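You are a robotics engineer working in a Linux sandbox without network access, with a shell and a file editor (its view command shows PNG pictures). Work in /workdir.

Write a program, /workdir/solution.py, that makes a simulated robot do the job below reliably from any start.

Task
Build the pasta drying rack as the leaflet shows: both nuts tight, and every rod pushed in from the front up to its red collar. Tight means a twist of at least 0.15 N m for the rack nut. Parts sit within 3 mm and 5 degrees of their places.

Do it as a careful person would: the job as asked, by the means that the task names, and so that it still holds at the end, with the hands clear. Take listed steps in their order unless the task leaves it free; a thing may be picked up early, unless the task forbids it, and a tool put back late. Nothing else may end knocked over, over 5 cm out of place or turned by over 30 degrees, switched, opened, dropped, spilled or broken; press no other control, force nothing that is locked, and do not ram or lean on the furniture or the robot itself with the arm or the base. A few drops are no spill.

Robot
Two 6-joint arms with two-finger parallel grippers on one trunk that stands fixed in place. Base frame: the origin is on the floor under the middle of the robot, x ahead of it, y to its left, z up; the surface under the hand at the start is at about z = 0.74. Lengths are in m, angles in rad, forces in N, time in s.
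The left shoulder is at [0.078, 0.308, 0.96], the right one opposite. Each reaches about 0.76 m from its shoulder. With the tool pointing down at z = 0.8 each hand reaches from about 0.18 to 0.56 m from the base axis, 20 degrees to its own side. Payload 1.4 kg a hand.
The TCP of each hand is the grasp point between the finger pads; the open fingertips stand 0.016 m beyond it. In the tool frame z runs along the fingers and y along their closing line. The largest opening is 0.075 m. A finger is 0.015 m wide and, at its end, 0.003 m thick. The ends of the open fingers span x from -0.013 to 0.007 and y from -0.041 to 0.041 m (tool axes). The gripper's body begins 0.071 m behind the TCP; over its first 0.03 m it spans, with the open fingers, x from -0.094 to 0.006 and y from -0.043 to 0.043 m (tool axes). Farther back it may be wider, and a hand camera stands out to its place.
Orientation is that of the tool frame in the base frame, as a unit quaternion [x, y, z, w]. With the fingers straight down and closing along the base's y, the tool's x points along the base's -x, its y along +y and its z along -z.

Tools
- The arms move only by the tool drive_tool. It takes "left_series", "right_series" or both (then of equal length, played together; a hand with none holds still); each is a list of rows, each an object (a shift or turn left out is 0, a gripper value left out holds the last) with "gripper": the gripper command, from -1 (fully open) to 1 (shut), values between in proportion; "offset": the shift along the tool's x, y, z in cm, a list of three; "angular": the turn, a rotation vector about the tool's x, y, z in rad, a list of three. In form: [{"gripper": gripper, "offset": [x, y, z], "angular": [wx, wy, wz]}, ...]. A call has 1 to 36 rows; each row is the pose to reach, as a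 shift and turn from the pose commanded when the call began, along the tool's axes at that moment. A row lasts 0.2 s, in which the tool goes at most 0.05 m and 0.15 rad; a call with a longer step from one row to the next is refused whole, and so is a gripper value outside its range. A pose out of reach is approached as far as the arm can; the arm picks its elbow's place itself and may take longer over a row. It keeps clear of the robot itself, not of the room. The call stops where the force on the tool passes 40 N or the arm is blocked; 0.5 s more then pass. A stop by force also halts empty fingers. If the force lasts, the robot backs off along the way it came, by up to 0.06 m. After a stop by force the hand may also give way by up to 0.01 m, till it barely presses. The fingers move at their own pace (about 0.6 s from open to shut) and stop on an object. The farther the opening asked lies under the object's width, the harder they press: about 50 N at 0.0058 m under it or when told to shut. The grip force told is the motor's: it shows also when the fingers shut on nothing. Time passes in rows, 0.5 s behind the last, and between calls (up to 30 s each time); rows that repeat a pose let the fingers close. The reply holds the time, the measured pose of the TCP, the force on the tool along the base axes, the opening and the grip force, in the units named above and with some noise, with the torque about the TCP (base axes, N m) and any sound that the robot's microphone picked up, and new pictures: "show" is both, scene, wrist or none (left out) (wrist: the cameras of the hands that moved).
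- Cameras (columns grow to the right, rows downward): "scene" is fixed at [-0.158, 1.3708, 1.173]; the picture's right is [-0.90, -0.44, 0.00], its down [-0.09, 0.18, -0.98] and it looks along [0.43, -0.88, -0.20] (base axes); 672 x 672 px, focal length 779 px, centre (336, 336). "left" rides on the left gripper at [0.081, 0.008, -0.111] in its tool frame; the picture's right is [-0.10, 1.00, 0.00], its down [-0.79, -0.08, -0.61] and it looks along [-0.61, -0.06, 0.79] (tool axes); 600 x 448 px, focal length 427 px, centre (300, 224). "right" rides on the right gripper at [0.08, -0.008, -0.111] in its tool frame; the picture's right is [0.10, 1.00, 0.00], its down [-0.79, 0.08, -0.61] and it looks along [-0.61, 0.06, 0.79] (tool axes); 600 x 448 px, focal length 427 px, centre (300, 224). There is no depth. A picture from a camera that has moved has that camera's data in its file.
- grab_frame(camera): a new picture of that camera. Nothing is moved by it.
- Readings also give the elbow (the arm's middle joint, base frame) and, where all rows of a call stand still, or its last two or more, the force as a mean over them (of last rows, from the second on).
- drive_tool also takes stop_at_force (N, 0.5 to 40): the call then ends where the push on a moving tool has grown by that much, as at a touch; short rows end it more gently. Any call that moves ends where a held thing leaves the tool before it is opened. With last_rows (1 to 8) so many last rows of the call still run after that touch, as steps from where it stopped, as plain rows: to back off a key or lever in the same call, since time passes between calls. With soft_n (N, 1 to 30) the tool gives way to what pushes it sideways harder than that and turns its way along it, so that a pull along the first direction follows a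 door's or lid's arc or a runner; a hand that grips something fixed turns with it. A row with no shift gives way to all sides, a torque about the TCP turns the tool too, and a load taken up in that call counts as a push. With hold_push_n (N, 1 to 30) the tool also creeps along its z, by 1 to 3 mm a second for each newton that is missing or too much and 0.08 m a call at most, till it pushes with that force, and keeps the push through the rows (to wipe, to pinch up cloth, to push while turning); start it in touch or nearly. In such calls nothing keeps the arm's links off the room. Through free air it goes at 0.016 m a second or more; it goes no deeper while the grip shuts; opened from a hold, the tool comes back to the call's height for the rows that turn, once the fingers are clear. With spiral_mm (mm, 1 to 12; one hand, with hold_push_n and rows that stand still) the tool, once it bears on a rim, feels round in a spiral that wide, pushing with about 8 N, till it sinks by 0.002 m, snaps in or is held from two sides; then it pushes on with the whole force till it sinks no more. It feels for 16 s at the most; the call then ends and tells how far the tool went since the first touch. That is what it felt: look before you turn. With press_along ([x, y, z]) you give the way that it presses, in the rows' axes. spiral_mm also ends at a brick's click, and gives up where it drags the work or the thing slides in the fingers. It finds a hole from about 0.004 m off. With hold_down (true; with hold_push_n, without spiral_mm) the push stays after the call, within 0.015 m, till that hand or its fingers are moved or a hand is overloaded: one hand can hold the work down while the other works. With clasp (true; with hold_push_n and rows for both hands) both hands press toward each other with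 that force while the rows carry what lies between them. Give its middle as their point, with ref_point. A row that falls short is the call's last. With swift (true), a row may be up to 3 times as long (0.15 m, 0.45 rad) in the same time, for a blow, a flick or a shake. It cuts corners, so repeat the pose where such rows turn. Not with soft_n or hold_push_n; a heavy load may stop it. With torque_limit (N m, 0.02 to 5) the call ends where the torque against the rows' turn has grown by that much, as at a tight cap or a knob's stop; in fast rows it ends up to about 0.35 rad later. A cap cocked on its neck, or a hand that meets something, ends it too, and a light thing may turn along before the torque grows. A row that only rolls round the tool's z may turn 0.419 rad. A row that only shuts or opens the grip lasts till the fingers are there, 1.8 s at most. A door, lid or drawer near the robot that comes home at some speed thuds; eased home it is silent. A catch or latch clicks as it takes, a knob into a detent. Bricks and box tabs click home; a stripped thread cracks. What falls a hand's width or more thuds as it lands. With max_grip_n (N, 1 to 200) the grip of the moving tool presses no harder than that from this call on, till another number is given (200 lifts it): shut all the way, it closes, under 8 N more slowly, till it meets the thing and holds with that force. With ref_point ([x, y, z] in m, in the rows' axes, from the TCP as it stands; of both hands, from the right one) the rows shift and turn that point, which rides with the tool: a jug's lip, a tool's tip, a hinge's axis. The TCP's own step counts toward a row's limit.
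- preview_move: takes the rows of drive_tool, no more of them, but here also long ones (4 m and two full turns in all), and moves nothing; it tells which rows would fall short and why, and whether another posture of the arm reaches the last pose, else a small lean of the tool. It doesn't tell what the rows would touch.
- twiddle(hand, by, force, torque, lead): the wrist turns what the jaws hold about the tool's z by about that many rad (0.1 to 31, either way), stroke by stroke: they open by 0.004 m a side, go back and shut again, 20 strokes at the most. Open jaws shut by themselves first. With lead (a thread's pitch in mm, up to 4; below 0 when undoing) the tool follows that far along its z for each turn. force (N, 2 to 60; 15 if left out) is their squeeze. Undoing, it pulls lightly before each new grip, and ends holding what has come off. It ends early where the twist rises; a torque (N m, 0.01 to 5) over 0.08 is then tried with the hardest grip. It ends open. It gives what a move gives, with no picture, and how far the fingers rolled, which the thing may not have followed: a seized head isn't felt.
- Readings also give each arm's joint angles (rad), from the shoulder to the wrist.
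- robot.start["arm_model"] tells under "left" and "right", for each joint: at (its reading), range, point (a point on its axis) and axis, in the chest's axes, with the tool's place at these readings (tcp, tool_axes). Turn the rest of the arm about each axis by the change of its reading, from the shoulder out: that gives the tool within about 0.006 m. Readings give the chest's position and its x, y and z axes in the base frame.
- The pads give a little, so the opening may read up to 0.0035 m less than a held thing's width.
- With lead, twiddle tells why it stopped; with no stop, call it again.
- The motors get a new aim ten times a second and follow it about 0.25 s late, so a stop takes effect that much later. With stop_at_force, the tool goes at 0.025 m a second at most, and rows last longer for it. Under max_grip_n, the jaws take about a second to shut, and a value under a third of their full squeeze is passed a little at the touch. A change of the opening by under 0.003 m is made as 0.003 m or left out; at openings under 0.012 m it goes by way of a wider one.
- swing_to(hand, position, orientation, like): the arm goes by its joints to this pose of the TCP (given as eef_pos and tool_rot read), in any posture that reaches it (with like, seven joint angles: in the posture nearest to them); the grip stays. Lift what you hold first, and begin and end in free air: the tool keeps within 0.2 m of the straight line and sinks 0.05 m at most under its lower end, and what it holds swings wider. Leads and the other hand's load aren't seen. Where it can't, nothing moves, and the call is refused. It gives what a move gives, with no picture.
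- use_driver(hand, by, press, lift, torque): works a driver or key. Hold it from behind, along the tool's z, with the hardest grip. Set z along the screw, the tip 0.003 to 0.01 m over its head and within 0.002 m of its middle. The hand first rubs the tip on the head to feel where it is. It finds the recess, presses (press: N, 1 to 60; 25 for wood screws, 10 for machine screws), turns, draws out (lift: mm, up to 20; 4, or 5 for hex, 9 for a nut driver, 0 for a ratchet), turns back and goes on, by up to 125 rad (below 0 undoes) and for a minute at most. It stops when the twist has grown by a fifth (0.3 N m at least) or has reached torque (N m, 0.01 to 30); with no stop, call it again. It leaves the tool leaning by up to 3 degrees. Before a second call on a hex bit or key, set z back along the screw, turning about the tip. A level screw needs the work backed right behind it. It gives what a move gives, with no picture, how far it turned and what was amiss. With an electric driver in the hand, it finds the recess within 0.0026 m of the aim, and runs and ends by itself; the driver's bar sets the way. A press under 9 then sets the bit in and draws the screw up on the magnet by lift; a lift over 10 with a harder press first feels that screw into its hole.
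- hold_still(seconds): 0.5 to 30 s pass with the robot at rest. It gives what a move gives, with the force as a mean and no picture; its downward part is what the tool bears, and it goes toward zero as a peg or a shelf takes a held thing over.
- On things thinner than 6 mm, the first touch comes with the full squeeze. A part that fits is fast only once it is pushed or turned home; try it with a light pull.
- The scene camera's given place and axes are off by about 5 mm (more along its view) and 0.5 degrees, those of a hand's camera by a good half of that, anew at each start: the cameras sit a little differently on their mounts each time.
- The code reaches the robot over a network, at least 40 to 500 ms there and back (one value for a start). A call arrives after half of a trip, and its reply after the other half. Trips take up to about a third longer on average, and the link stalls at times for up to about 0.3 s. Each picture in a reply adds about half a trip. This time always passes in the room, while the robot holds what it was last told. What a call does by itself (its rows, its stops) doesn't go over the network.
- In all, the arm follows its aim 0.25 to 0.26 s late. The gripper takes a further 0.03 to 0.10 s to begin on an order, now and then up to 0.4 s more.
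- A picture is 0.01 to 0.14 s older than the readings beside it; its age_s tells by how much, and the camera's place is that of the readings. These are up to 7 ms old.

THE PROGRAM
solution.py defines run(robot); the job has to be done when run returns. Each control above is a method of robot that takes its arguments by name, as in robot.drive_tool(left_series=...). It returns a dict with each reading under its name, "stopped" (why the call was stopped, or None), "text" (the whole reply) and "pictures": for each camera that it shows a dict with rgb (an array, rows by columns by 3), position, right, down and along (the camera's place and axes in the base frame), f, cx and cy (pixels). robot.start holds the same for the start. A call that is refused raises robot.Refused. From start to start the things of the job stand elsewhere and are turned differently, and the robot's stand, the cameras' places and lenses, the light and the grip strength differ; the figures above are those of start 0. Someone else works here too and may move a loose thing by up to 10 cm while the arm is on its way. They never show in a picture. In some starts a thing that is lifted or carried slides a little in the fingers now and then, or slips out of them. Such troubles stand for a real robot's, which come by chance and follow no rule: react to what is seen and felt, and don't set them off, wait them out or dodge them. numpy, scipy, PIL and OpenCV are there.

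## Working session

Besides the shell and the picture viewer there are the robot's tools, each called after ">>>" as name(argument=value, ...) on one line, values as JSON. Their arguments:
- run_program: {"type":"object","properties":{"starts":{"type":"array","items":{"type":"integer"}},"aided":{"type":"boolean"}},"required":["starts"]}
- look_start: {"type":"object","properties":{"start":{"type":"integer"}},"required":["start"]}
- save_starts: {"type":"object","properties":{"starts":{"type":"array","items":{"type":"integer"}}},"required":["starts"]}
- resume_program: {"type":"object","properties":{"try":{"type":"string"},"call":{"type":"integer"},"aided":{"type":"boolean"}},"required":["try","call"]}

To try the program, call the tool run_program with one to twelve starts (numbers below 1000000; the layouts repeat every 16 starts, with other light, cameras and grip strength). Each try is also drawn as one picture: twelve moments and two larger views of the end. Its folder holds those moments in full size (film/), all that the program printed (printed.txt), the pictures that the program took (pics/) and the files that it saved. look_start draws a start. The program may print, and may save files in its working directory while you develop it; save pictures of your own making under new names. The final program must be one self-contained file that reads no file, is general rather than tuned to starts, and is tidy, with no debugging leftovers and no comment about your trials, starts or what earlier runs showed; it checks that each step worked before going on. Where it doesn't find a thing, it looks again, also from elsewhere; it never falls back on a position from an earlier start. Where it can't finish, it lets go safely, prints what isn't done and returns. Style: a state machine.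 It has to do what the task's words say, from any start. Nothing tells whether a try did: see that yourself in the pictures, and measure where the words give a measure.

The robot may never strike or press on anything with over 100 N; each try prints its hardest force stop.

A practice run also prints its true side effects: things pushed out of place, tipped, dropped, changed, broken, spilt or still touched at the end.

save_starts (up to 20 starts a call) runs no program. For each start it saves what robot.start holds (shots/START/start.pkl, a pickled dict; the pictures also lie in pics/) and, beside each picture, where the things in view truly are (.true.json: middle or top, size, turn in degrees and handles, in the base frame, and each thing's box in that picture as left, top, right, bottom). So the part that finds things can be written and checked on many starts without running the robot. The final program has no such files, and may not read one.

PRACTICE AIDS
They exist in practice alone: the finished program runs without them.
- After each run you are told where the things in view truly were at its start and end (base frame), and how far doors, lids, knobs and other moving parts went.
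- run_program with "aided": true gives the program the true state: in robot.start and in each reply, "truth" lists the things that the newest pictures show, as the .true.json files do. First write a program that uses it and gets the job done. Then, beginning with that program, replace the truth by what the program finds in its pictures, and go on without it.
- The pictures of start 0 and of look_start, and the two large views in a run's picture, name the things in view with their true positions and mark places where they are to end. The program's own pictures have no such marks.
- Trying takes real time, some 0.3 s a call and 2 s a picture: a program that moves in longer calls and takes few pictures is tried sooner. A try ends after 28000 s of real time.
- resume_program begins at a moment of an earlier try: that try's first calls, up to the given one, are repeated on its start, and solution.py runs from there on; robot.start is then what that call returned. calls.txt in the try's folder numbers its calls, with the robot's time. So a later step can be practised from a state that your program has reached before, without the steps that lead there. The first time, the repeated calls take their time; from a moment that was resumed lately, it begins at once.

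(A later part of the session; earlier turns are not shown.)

View /tmp/m.png

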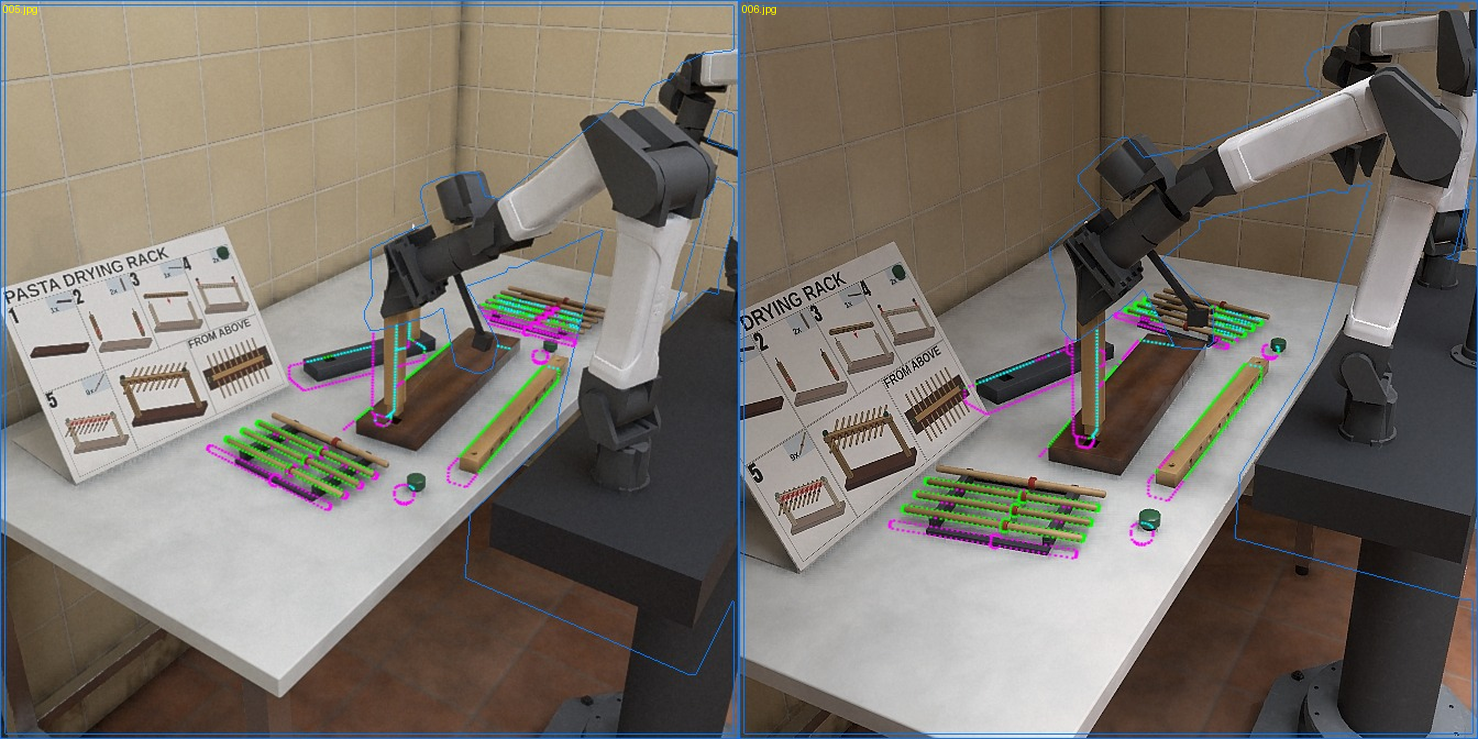

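```bash
cd /workdir; wc -l src/*.py; cat src/40_world.py
```

```text
   158 src/10_base.py
   247 src/20_vision.py
   324 src/30_arm.py
   337 src/40_world.py
   237 src/50_space.py
   578 src/60_skills.py
   597 src/70_job.py
  2478 total
# ---------------------------------------------------------------- the filter

class Tally(namedtuple("Tally", "matched expected visible")):
    """Points of an outline: those that were found, that should have been found, and that were in view."""

    def share(self):
        return self.matched / (self.visible + 4)

    def score(self, fine=0.5):
        return self.matched - fine * (self.expected - self.matched)

    def is_amiss(self, least=0.3):
        return self.expected > 12 and self.matched < least * (self.expected + 4)

    def __add__(self, other):
        return Tally(*(int(a + b) for a, b in zip(self, other)))


UNSEEN = Tally(0, 0, 0)


class Part:
    """frame is relative to parent: None (the world), an arm's tool or another part. seen tells of the last picture."""

    def __init__(self, kind, block):
        self.kind, self.block, self.shapes = kind, block, shapes_of(kind)
        self.solids = [shape for shape in self.shapes if shape.half is not None]
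        self.cloud = np.vstack([np.zeros(3)] + [apply(shape.frame, shape.cloud()) for shape in self.solids])
        self.parent = self.frame = self.last_pose = None
        self.seen, self.placed, self.haunts = UNSEEN, False, False

    def is_held(self):
        return isinstance(self.parent, Arm)


class World:
    """One Kalman filter over the errors of arms and cameras and the poses of the parts."""
    COUNTS = {"base": 1, "beam": 1, "rest": 1, "post": 2, "nut": 2, "rod": len(HOLES), "fingers": 1}

    def __init__(self, robot):
        self.robot = robot
        size = len(Arm.ERROR_MEAN)
        self.blocks = {"left": slice(0, size), "right": slice(size, 2 * size), "scene": slice(2 * size, 2 * size + 6)}
        kinds = [kind for kind, count in self.COUNTS.items() for _ in range(count)]
        self.parts = [Part(kind, slice(2 * size + 6 * i, 2 * size + 6 * i + 6)) for i, kind in enumerate(kinds, 1)]
        self.state = np.r_[Arm.ERROR_MEAN, Arm.ERROR_MEAN, np.zeros(6 + 6 * len(kinds))]
        self.cover = np.diag(np.r_[Arm.ERROR_SPREAD, Arm.ERROR_SPREAD, 0.006, 0.006, 0.012, [0.01] * 3,
                                   np.full(6 * len(kinds), 0.01)] ** 2)
        self.arms = {side: Arm(robot, side, self.state[self.blocks[side]]) for side in SIDES}
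        for side, other in (SIDES, SIDES[::-1]):
            self.arms[side].partner = self.arms[other]
        self.first_belief = self.state.copy(), self.cover.copy()
        self.casts = {camera: Picture(camera, data).colour_cast() for camera, data in robot.start["pictures"].items()}

    def all(self, kind):
        return [part for part in self.parts if part.kind == kind]

    def known(self):
        return [part for part in self.parts if part.frame is not None]

    def where(self, thing):
        if thing is None:
            return np.eye(4)
        if isinstance(thing, Arm):
            return thing.tool()
        return self.where(thing.parent) @ thing.frame @ nudge(self.state[thing.block])

    def sensitivity(self, thing):
        """The thing's twist for a change in each entry of the state."""
        if isinstance(thing, Part):
            result = self.sensitivity(thing.parent)
            result[:, thing.block] = adjoint(self.where(thing))
            return result
        result = np.zeros((6, len(self.state)))
        if thing is not None:
            result[:, self.blocks[thing.side]] = thing.sensitivity(thing.joints, thing.play)
        return result

    def doubt(self, thing, other, point):
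        """Standard deviations (world axes) of the place and turn of thing, at a point, against other."""
        slopes = adjoint(pose(-np.asarray(point))) @ (self.sensitivity(thing) - self.sensitivity(other))
        return np.sqrt(np.diag(slopes @ self.cover @ slopes.T))

    def put(self, part, frame, spread, parent=None):
        """Starts a part afresh at a world pose, with these standard deviations."""
        part.parent, part.frame = parent, inverse(self.where(parent)) @ frame
        self.cover[part.block] = self.cover[:, part.block] = 0
        self.loosen(part, np.maximum(spread, 2e-5))

    def loosen(self, part, spread, about=None):
        """Adds to a part's doubt, along and about the axes of a frame. Left out, these are the axes of
        the tool that holds the part, or else the world's."""
        frame = self.where(part)
        if about is None:
            about = part.parent.tool() if part.is_held() else pose(frame[:3, 3])
        axes = adjoint(inverse(frame) @ about) * spread
        self.cover[part.block, part.block] += axes @ axes.T

    def relabel(self, part, symmetry):
        """Describes the part by another of its symmetric poses."""
        axes = np.kron(np.eye(2), symmetry[:3, :3].T)
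        part.frame = part.frame @ symmetry
        self.cover[part.block] = axes @ self.cover[part.block]
        self.cover[:, part.block] = self.cover[:, part.block] @ axes.T

    def lose(self, part):
        """Gives up a part's place, and the places of the parts on it. One of the rack still counts as an obstacle."""
        for child in self.known():
            if child.parent is part:
                self.lose(child)
        part.last_pose, part.haunts = self.where(part), isinstance(part.parent, Part)
        part.parent, part.frame, part.placed = None, None, False

    def age(self):
        """Slop is forgotten as the joints move."""
        for side, arm in self.arms.items():
            index = np.arange(len(self.state))[self.blocks[side]][Arm.SLOP]
            keep = np.exp(-arm.travel / 0.15)
            self.state[index] *= keep
            self.cover[index] *= keep[:, None]
            self.cover[:, index] *= keep
            self.cover[index, index] += (1 - keep ** 2) * Arm.ERROR_SPREAD[Arm.SLOP] ** 2
            arm.travel[:] = 0

    def locate(self, picture):
        """Sets the picture's camera pose from the state and returns its sensitivity."""
        arm, block = self.arms.get(picture.camera), self.blocks[picture.camera]
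        result = np.zeros((6, len(self.state)))
        if arm:
            picture.frame = arm.true(*picture.posture)[0] @ arm.camera_seat()
            result[:, block] = arm.sensitivity(*picture.posture)
        else:
            picture.frame = picture.told @ nudge(self.state[block])
        result[:, block.stop - 6:block.stop] = adjoint(picture.frame)
        return result

    def grab(self, camera):
        picture = Picture(camera, self.robot.grab_frame(camera=camera)["pictures"][camera], self.casts[camera])
        arm = self.arms.get(camera)
        if arm:
            joints = arm.solve(picture.told @ inverse(arm.seat), arm.joints, arm.nominal, margin=-0.1)
            arm.note(arm.joints if joints is None else joints)
            picture.posture = arm.joints, arm.play
        self.age()
        self.locate(picture)
        self.mask(picture)
        return picture

    def probe(self, camera, spreads):
        """Where a new picture puts parts that may have given way for now. The filter stays as it is."""
        picture = self.grab(camera)
        state, cover, frames = self.state.copy(), self.cover.copy(), [part.frame for part in self.parts]
        for part, spread in spreads.items():
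            self.loosen(part, *spread)
        self.update(picture, slacks=[0])
        result = [self.where(part) for part in spreads]
        self.state[:], self.cover = state, cover
        for part, frame in zip(self.parts, frames):
            part.frame = frame
        return result

    def mask(self, picture):
        hulls = [solid.corners(np.eye(4)) for solid in ROBOT_STAND]
        for side, arm in self.arms.items():
            pieces = arm.hulls()
            hulls += [apply(frame, hull.points) for frame, hull in (pieces[:7] if side == picture.camera else pieces)]
        picture.mask_out(hulls)

    def look(self, camera):
        picture = self.grab(camera)
        self.update(picture)
        return picture

    def edge_points(self, picture, part, frames):
        """For each of the part's shapes: pixels, depths, normals and twist slopes of its visible outline."""
        eye, to_camera = picture.frame[:3, 3], inverse(picture.frame)
        for shape in part.shapes:
            frame = frames[part] @ shape.frame
            pieces = shape.outline(apply(inverse(frame), eye)) if shape.kind else []
            if not pieces:
                continue
            points, along, out = (np.vstack(column) for column in zip(*pieces))
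            points, along, out = apply(frame, points), along @ frame[:3, :3].T, out @ frame[:3, :3].T
            seen = apply(to_camera, points)
            keep = picture.is_free(picture.project(seen), seen[:, 2])
            for other, other_frame in frames.items():
                for solid in other.solids if keep.any() and self.may_hide(other_frame, other, eye, points) else ():
                    if solid is not shape and (shape.outer or other is not part):
                        local = inverse(other_frame @ solid.frame)
                        keep &= ~solid.hides(apply(local, eye), apply(local, points))
            if keep.any():
                points, seen = points[keep], seen[keep]
                plane = cross(points - eye, along[keep])
                plane *= np.sign((plane * out[keep]).sum(1))[:, None]
                size = np.linalg.norm((plane @ picture.frame[:3, :2]), axis=1, keepdims=True) + 1e-12
                slope = plane / size * picture.focal / seen[:, 2:]
                yield (picture.project(seen), seen[:, 2], plane @ picture.frame[:3, :2] / size, shape,
                       np.hstack([slope, cross(points, slope)]))

    @staticmethod
    def may_hide(frame, part, eye, points):
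        rays = unit(points - eye)
        way = frame[:3, 3] - eye
        return (way @ way - (rays @ way) ** 2).min() < (part.cloud ** 2).sum(1).max() * 1.1

    def fit(self, pictures, parts, cover, live, prior=None, widest=60, worth=1.0):
        """Moves the state so that the outlines fit the pictures, narrowing the search as it firms up.

        The cameras of live pictures move with the state. Returns the new covariance."""
        prior, weight = self.state.copy() if prior is None else prior, np.linalg.inv(cover)
        narrowing, system, finished = 1.0, weight, False
        while not finished:
            cameras = [self.locate(picture) if live else 0 for picture in pictures]
            frames = {part: self.where(part) for part in self.known()}
            found = []
            for part, (picture, camera) in itertools.product(parts, zip(pictures, cameras)):
                edges = list(self.edge_points(picture, part, frames))
                if not edges:
                    continue
                relative = self.sensitivity(part) - camera
                slopes = np.vstack([edge[4] for edge in edges])
                blur = np.sqrt(((slopes @ (relative @ cover @ relative.T)) * slopes).sum(1))
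                reach = np.maximum(3, narrowing * np.clip(3 * blur, 4, widest))
                pieces = np.split(reach, np.cumsum([len(edge[0]) for edge in edges])[:-1])
                offsets, scores, blind = (np.concatenate(column) for column in zip(*(
                    picture.find_edges(*edge[:4], piece) for edge, piece in zip(edges, pieces))))
                found.append((part, reach, relative, slopes, offsets, scores, blind))
            finished = all(entry[1].max() <= 3 for entry in found)
            step = np.zeros(len(prior))
            for share in np.geomspace(0.6, 0.22, 5):
                system, pull = weight.copy(), weight @ (prior - self.state)
                for part in parts:
                    part.seen = UNSEEN
                for part, reach, relative, slopes, offsets, scores, blind in found:
                    width, rows = np.maximum(0.8, share * reach), np.arange(len(slopes))
                    misses = offsets - (slopes @ (relative @ step))[:, None]
                    trust = scores / (1 + (misses / width[:, None]) ** 2) ** 2
                    best, hits = trust.argmax(1), ((scores > 0.2) & (np.abs(misses) < 1.5)).any(1)
                    part.seen += hits.sum(), (hits | ~blind).sum(), len(rows)
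                    weighted = slopes.T * trust[rows, best] / np.maximum(1, width) ** 2 / (1 + len(rows) / 60)
                    system += relative.T @ (weighted @ slopes) @ relative
                    pull += relative.T @ (weighted @ offsets[rows, best])
                step = np.linalg.solve(system, pull)
            self.state += step
            narrowing *= 0.6
        cover = np.linalg.inv(weight + worth * (system - weight))
        return (cover + cover.T) / 2

    def update(self, picture, slacks=(0, 0.012)):
        """Takes in a new picture. If it fits badly, a much less certain arm is tried as well."""
        parts, prior, results = self.known(), self.state.copy(), []
        for slack in slacks:
            self.state[:], cover = prior, self.cover.copy()
            if picture.camera in self.arms:
                index = np.arange(len(prior))[self.blocks[picture.camera]][Arm.SLOP]
                cover[index, index] += slack ** 2
            cover = self.fit([picture], parts, cover, True)
            tallies = [part.seen for part in parts]
            total = sum(tallies, UNSEEN)
            results.append((total.matched * (0.9 if slack else 1), self.state.copy(), cover, tallies))
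            if total.matched >= 0.75 * total.expected or picture.camera not in self.arms:
                break
        _, self.state[:], self.cover, tallies = max(results, key=lambda result: result[0])
        for part, tally in zip(parts, tallies):
            part.seen = tally
        self.absorb()
        self.locate(picture)

    def fit_seat(self, arm, pictures):
        """Corrects the seat of a hand's camera by where the open fingers show in its pictures."""
        fingers, picture = self.all("fingers")[0], self.grab(arm.side)
        picture.image = np.max([picture.image] + [other.image for other in pictures], 0)
        picture.mask_out([])
        self.put(fingers, arm.tool(), [0.0004] * 3 + [0.003] * 3, arm)
        self.cover = self.fit([picture], [fingers], self.cover, True, widest=25)
        dbg('seat', arm.side, mm(arm.errors[22:]), fingers.seen)
        self.state[fingers.block] = 0
        fingers.parent = fingers.frame = None
        self.first_belief = self.state.copy(), self.cover.copy()

    def calibrate(self, pictures, widest):
        """Fits the arms, the cameras and the parts on the table to all pictures at once, from the first belief on."""
        prior, self.cover = self.first_belief[0], self.first_belief[1].copy()
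        for part in self.known():
            self.put(part, self.where(part), [0.03, 0.03, 0.0002, 0.001, 0.001, 0.1])
        self.cover = self.fit(pictures, self.known(), self.cover, True, prior, widest, 0.1)
        self.absorb()
        for picture in pictures:
            self.locate(picture)

    def recover(self, picture, part):
        """Seeks a part that fits badly farther off, and moves it there if it then fits clearly better.
        For a held part the other cameras have a say."""
        pictures, tally = [picture], part.seen
        for camera in self.casts if part.is_held() else ():
            if camera != picture.camera:
                pictures.append(self.look(camera))
                tally += part.seen
        frame, cover = self.where(part), self.cover.copy()
        best = tally.score(1) + 6, part.frame, cover, tally

        def guesses():
            if not part.is_held():
                yield from ((frame, size * np.array([1, 1, 0, 0, 0, 10])) for size in (0.003, 0.008))
                return
            tool, spread = part.parent.tool(), np.array([0.004, 0.0005, 0.004, 0.01, 0.06, 0.01])
            for angle in (0, -14, 14, -28, 28, -45, 45):
                yield turned(frame, angle * DEG * tool[:3, 1], tool[:3, 3]), spread
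            middle = tool @ best[1]
            for shift in (-0.008, 0.008, -0.016, 0.016, -0.026, 0.026):
                yield shifted(middle, shift * middle[:3, LONG_AXIS[part.kind]]), spread / 2

        for guess, spread in guesses():
            self.cover = cover.copy()
            self.put(part, guess, spread, part.parent)
            self.cover = self.fit(pictures, [part], self.cover, False, worth=1 / len(pictures))
            self.absorb()
            change = difference(self.where(part), frame)
            score = part.seen.score(1) - 200 * norm(change[:3]) - 10 * norm(change[3:])
            if part.seen.share() > 0.5 and part.seen.matched > 1.08 * tally.matched + 2 and score > best[0]:
                dbg('recovered', part.kind, mm(change[:3]), dg(change[3:]), tuple(part.seen), 'from', tuple(best[3]))
                self.loosen(part, spread / 4)
                best = score, part.frame, self.cover, part.seen
        _, part.frame, self.cover, part.seen = best

    def absorb(self):
        for part in self.known():
            part.frame = part.frame @ nudge(self.state[part.block])
            self.state[part.block] = 0

    def trial(self, part, frame, spread, pictures):
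        """The tally of a missing part that is fitted alone from a guessed pose, and the pose that it comes to."""
        self.put(part, frame, spread)
        self.fit(pictures, [part], self.cover, False)
        self.absorb()
        frame, part.frame = part.frame, None
        return part.seen, frame
```

```bash
cd /workdir; cat src/20_vision.py; cat dev/lj.py
```

```text
# ---------------------------------------------------------------- pictures and outlines

def likeness(colours, kind):
    """How well white-balanced colours fit a material, from 0 to 1."""
    red, green, blue = (colours[..., i] + 3 for i in range(3))
    warm, yellow = np.log(red / green), np.log(green / blue)
    if kind == "wood":
        return ramp(yellow, 0.15, 0.3) * ramp(warm, 0.05, 0.12) * ramp(warm - yellow, 0.05, -0.05)
    if kind == "lit wood":
        return likeness(colours, "wood") * ramp(red, 100, 130)
    if kind == "brown":
        return (ramp(warm, 0.05, 0.18) * ramp(warm - yellow, -0.12, 0.0) * ramp(red, 190, 150)
                * ramp(warm - yellow, 0.8, 0.6))
    if kind == "red":
        return ramp(warm, 0.5, 0.75) * ramp(warm - yellow, 0.35, 0.55)
    if kind == "green":
        return ramp(warm, -0.15, -0.35) * ramp(yellow, -0.05, 0.05)
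    if kind == "greenish":
        return ramp(warm, 0.06, -0.15) * ramp(green, 150, 110)
    return ramp(np.abs(warm), 0.2, 0.1) * ramp(np.abs(yellow), 0.25, 0.15) * ramp(green, 115, 85)


def camera_pose(data):
    axes = Rotation.from_matrix(np.array([data["right"], data["down"], data["along"]]).T)
    return pose(data["position"], axes.as_matrix())


class Picture:
    def __init__(self, camera, data, cast=1.0):
        self.camera = camera
        self.focal = data["f"]
        self.centre = np.array([data["cx"], data["cy"]]) - 0.5
        self.told = self.frame = camera_pose(data)
        self.posture = None
        self.image = (np.asarray(data["rgb"]) / cast).astype(np.float32)
        self.depth = np.zeros(self.image.shape[:2], np.float32)

    def colour_cast(self):
        """The tint of the white table top."""
        grid = np.mgrid[0.22:0.6:0.004, -0.5:0.5:0.004, TABLE:TABLE + 1].T[0]
        colours = self.sample(self.project(apply(inverse(self.frame), grid)), self.image).reshape(-1, 3)
        top = colours.max(1)
        grey = colours[(colours.min(1) > 0.75 * top) & (top > 90) & (top < 252)]
        if len(grey) < 100:
            return 1.0
        grey = grey[grey[:, 2] >= np.percentile(grey[:, 2], 60)]
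        return np.median(grey / grey.mean(1, keepdims=True), 0)

    def project(self, points):
        """Pixels of points that are given in the camera's axes."""
        return self.centre + self.focal * points[..., :2] / np.maximum(points[..., 2:], 1e-3)

    def sample(self, pixels, layer):
        return cv2.remap(layer, pixels.astype(np.float32), None, cv2.INTER_LINEAR)

    def is_free(self, pixels, depths):
        """Whether what lies at these pixels and depths is in the picture and not behind the robot."""
        column, row = (np.clip(pixels[..., i].round().astype(int), 0, self.depth.shape[1 - i] - 1) for i in range(2))
        return (self.depth[row, column] > depths) & (depths > 0.03)

    def covered_by(self, points):
        """Which pixels a convex body covers, and its least depth."""
        points, covered = apply(inverse(self.frame), points), np.zeros(self.depth.shape, np.uint8)
        front, back = points[points[:, 2] > 0.02], points[points[:, 2] <= 0.02]
        if len(front):
            share = (front[:, None, 2:] - 0.02) / (front[:, None, 2:] - back[:, 2:])
            cut = (front[:, None] + share * (back - front[:, None])).reshape(-1, 3)
            cv2.fillConvexPoly(covered, cv2.convexHull(self.project(np.vstack([front, cut])).round().astype(np.int32)), 1)
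        return covered > 0, points[:, 2].min()

    def mask_out(self, hulls):
        """Notes for each pixel how near the robot comes in it."""
        self.depth[:] = 0
        self.depth[2:-2, 2:-2] = 10
        for covered, depth in map(self.covered_by, hulls):
            self.depth[covered] = np.minimum(self.depth[covered], depth)
        self.depth = cv2.erode(self.depth, np.ones((7, 7), np.uint8))

    def find_edges(self, pixels, depths, normals, shape, reaches):
        """Offsets and scores of the best edges of a material along each normal, within its reach, and
        whether no edge can be expected there since the background is of the same colour."""
        reach = np.ceil(reaches.max())
        along = np.arange(-reach - 4, reach + 4.01, 0.5)
        line = pixels[:, None] + along[:, None] * normals[:, None]
        tangents = normals[:, None, ::-1] * [1, -1]
        colours = sum(self.sample(line + k * tangents, self.image) for k in (-1.5, 0, 1.5)) / 3
        colours = cv2.GaussianBlur(colours, (5, 1), 1.0)
        slope = np.linalg.norm(colours[:, 9:-7] - colours[:, 7:-9], axis=2)
        alike = likeness(colours, shape.kind)
        score = ramp(slope / (colours[:, 8:-8].mean(2) + 20), 0.02, 0.2) ** 0.5
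        score *= (alike[:, 1:-15] + alike[:, 3:-13]) / 2
        if shape.outer:
            score *= 1 - 0.45 * (alike[:, 15:-1] + alike[:, 13:-3])
        else:
            score *= colours[:, 4:-12].mean(2) > colours[:, 12:-4].mean(2)
        peak = np.zeros(slope.shape, bool)
        peak[:, 1:-1] = (slope[:, 1:-1] >= slope[:, :-2]) & (slope[:, 1:-1] > slope[:, 2:])
        peak &= slope >= 0.6 * cv2.dilate(slope, np.ones((1, 11), np.uint8))
        peak &= self.is_free(line[:, 8:-8], depths[:, None]) & (np.abs(along[8:-8]) <= reaches[:, None] + 1)
        fine = np.zeros_like(slope)
        bend = np.minimum(slope[:, :-2] - 2 * slope[:, 1:-1] + slope[:, 2:], -1e-6)
        fine[:, 1:-1] = 0.25 * (slope[:, :-2] - slope[:, 2:]) / bend
        best = np.argsort(-score * peak, 1)[:, :4]
        inside, outside = alike[:, len(along) // 2 - 6], alike[:, len(along) // 2 + 6]
        return (np.take_along_axis(along[8:-8] + fine * peak, best, 1), np.take_along_axis(score * peak, best, 1),
                shape.outer & (inside > 0.4) & (outside > 0.4))


class Shape:
    """A piece of a part. outline(eye) gives edge points, their directions and outward directions."""
    outer = True
    half = None

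    def __init__(self, kind, frame):
        self.kind, self.frame = kind, frame

    def hides(self, eye, points):
        rays = points - eye + 1e-12
        near, far = (-self.half - eye) / rays, (self.half - eye) / rays
        enter, leave = np.minimum(near, far).max(1), np.maximum(near, far).min(1)
        return (enter < leave) & (leave > 0) & (enter < 1 - 0.002 / np.linalg.norm(rays, axis=1))

    def distance(self, points):
        excess = np.abs(points) - self.half
        return np.linalg.norm(np.maximum(excess, 0), axis=1) + np.minimum(excess.max(1), 0)

    def corners(self, frame):
        return apply(frame @ self.frame, corners(-self.half, self.half))

    def cloud(self):
        ticks = [np.linspace(-h, h, int(2 * h / 0.012) + 2) for h in self.half]
        points = np.array(list(itertools.product(*ticks)))
        return points[(np.abs(np.abs(points) - self.half) < 1e-9).sum(1) >= 2]


class Box(Shape):
    """The sides of a glossy box mirror the table, so only the edges of its top count."""

    def __init__(self, kind, size, centre=(0, 0, 0), bevel=0.0015, spacing=0.007, glossy=False):
        super().__init__(kind, pose(centre))
        self.half, self.bevel, self.spacing, self.glossy = np.array(size) / 2, bevel, spacing, glossy

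    def outline(self, eye):
        pieces = []
        for k, a, b in itertools.product(range(3), (-1, 1), (-1, 1)):
            i, j = (k + 1) % 3, (k + 2) % 3
            along, out = np.eye(3)[k], a * np.eye(3)[i] + b * np.eye(3)[j]
            middle = out * (self.half - self.bevel)
            facing = (out * eye - self.half)[[i, j]] / norm(eye - middle)
            if facing.min() > 0 or facing.max() < 0.12 or (self.glossy and out[2] <= 0):
                continue
            normal = unit(cross(along, middle - eye))
            normal *= np.sign(normal @ out)
            count = max(4, int(2 * self.half[k] / self.spacing))
            steps = np.linspace(-1, 1, count)[:, None] * (self.half[k] - 0.003)
            pieces.append((middle + self.bevel * normal + steps * along,
                           np.tile(along, (count, 1)), np.tile(normal, (count, 1))))
        return pieces


class Cylinder(Shape):
    def __init__(self, kind, radius, low, high, axes=None, bevel=0.0):
        super().__init__(kind, pose(rotation=axes) @ pose((0, 0, (low + high) / 2)))
        self.radius, self.bevel = radius, bevel
        self.half = np.array([0.9 * radius, 0.9 * radius, (high - low) / 2])

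    def outline(self, eye):
        toward, half = heading(eye), self.half[2]
        wide = np.arccos(min(1, self.radius / (np.hypot(*eye[:2]) + 1e-9)))
        count = max(3, int(half / 0.0035))
        heights = np.linspace(-1, 1, count)[:, None] * (half - min(0.003, half / 2))
        pieces = []
        for angle in (toward - wide, toward + wide):
            out = np.tile([np.cos(angle), np.sin(angle), 0], (count, 1))
            pieces.append((out * self.radius + heights * EZ, np.tile(EZ, (count, 1)), out))
        for end in (-1, 1):
            facing = end * eye[2] > half
            angles = toward + (np.linspace(wide + 0.4, 2 * np.pi - wide - 0.4, 9) if facing
                               else np.linspace(-wide, wide, 7) * 0.7)
            out = np.stack([np.cos(angles), np.sin(angles), 0 * angles], 1)
            pieces.append((out * (self.radius - self.bevel) + end * half * EZ, cross(EZ, out), out + end * EZ))
        return pieces


class Opening(Shape):
    """The rims of a row of holes, square or round, along x in a face whose normal is the frame's z."""
    outer = False

    def __init__(self, kind, width, frame, places, square=False):
        super().__init__(kind, frame)
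        angles = np.repeat(np.arange(4), 5) * np.pi / 2 if square else np.arange(8) * np.pi / 4
        self.out = np.stack([np.cos(angles), np.sin(angles), 0 * angles], 1)
        self.rim = self.out * width / 2
        if square:
            self.rim += np.tile(np.linspace(-0.32, 0.32, 5), 4)[:, None] * width * cross(EZ, self.out)
        self.middles, self.width = np.outer(places, EX), width
        self.steepest = 0.3 if square else 0.62

    def outline(self, eye):
        return [(middle + self.rim, cross(EZ, self.out), -self.out) for middle in self.middles
                if unit(eye - middle)[2] > self.steepest and norm(eye - middle) < 45 * self.width]


class Fingers(Shape):
    """The outline of the fully open fingers, in the tool's axes, as the hand's own camera sees it."""
    EDGES = np.array([((-0.0657, 0.0429, -0.035), (-0.0302, 0.0404, 0.003)),
                      ((0.0006, 0.0441, 0.0169), (0.0002, 0.0481, -0.0036)),
                      ((0.0002, 0.0481, -0.0036), (0.0011, 0.0608, -0.0364))])

    def outline(self, eye):
        return [(np.linspace(*edge * [1, sign, 1], 16)[2:-2], np.tile((edge[1] - edge[0]) * [1, sign, 1], (12, 1)),
                 np.tile(out * sign * EY, (12, 1))) for sign in (-1, 1) for edge, out in zip(self.EDGES, (-1, 1, 1))]


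def shapes_of(kind):
    """Base, beam, rest and rod have their origin in the middle and their length along x; a post has it
    at its shoulder and a nut at its foot, with z up."""
    lengthwise = turn(np.pi / 2 * EY)
    if kind == "base":
        return [Box("brown", BASE_SIZE, bevel=0.001, glossy=True),
                Opening("brown", SOCKET, pose(BASE_SIZE[2] / 2 * EZ), (-HALF_SPAN, HALF_SPAN), square=True)]
    if kind == "beam":
        shapes = [Box("wood", BEAM_SIZE)]
        for quarter in range(4):
            places, width, depth = (HOLES, HOLE_WIDTH, BEAM_SIZE[1]) if quarter % 2 else (
                (-HALF_SPAN, HALF_SPAN), BORE_WIDTH, BEAM_SIZE[2])
            face = pose(rotation=turn(quarter * np.pi / 2 * EX)) @ pose((depth / 2 - CHAMFER) * EZ)
            shapes.append(Opening("wood", width, face, places))
        return shapes
    if kind == "fingers":
        return [Fingers("dark", np.eye(4))]
    if kind == "rest":
        return [Box("dark", REST_SIZE)]
    if kind == "post":
        return [Box("wood", (POST_SIDE, POST_SIDE, POST_LENGTH), (0, 0, POST_LENGTH / 2), 0.002, 0.005),
                Box("wood", (TENON_SIDE, TENON_SIDE, TENON_LENGTH), (0, 0, -TENON_LENGTH / 2), 0.0015, 0.003),
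                Cylinder(None, STUD_RADIUS, POST_LENGTH, POST_LENGTH + STUD_LENGTH)]
    if kind == "nut":
        return [Cylinder("greenish", NUT_RADIUS, 0.0053, 0.017), Cylinder("greenish", 0.0097, 0, 0.004),
                Cylinder(None, 0.008, 0.017, NUT_HEIGHT)]
    return [Cylinder("wood", ROD_RADIUS, -ROD_HALF, ROD_HALF, lengthwise, 0.001),
            Cylinder("red", COLLAR_RADIUS, COLLAR_BACK, COLLAR_FRONT, lengthwise)]


ROBOT_STAND = [Box(None, (0.26, 0.9, 0.08), (0.035, 0, 0.82)), Box(None, (0.09, 0.09, 0.8), (-0.05, 0, 1.25))]
KEEP_OUT = ROBOT_STAND + [Box(None, (0.12, 0.1, 0.06), (0.06, side * 0.308, 0.88)) for side in (-1, 1)]
STAND_CLOUD = np.vstack([apply(solid.frame, solid.cloud()) for solid in ROBOT_STAND])
"""offline: load a dumped job; robot calls raise Stop"""
exec(open('/workdir/dev/off.py').read())
import types, time
class Stop(Exception): pass
class Rec:
    Refused = KeyError; n = 0; clock = 0
    def __setstate__(s, d): s.__dict__.update(d)
    def drive_tool(s, **k): raise Stop('drive')
    def grab_frame(s, **k): raise Stop('grab')
def dump_job(*a): pass
def load(run, call):
    m = types.ModuleType('_solns'); m.__dict__.update(globals()); sys.modules['_solns'] = m
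    job = pickle.load(open('/workdir/runs/%s/c%d.job' % (run, call), 'rb'))
    for side, arm in job.world.arms.items(): arm.errors = job.world.state[job.world.blocks[side]]
    for p in job.world.parts: q = Part(p.kind, p.block); p.shapes, p.solids, p.cloud = q.shapes, q.solids, q.cloud; p.__dict__ = dict(q.__dict__, **p.__dict__)
    return job
_logs = {}
def logged(run, call, job):
    """the picture of that call, located by the job's state"""
    if run not in _logs: _logs.clear(); _logs[run] = pickle.load(open('/workdir/runs/%s/log.pkl' % run, 'rb'))
    n, kw, r = _logs[run][call]
    if n != 'grab_frame': return None
    c = kw['camera']; d = dict(r['pictures'][c]); d['rgb'] = cv2.imdecode(d['rgb'], 1); w = job.world
    p = Picture(c, d, w.casts[c]); arm = w.arms.get(c)
    if arm: p.posture = arm.solve(p.told @ inverse(arm.seat), arm.joints, arm.nominal, margin=-0.5), arm.play
    for k in range(call, -1, -1):
        rr = _logs[run][k][2]
        if 'left_joint angles' in rr:
            for a in w.arms.values(): a.read(rr)
            break
    w.locate(p); w.mask(p); p.truth = r.get('truth'); return p
def gaps(space, joints):
    hulls = space.arm.hulls(joints, space.opening); out = {}
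    out['pts'] = space.gap_of(np.vstack([apply(frame, hull.points) for frame, hull in hulls[:8] + hulls[9:]]))
    out['cloud'] = [hull.distance(apply(inverse(frame), space.cloud)) for frame, hull in hulls]
    out['partner'] = [hull.distance(apply(inverse(frame), space.partner_cloud)) - 0.01 for frame, hull in hulls]
    out['self'] = hulls[8][1].distance(apply(inverse(hulls[8][0]) @ hulls[-1][0], hulls[-1][1].points))
    return {k: mm(v).tolist() for k, v in out.items()}
```

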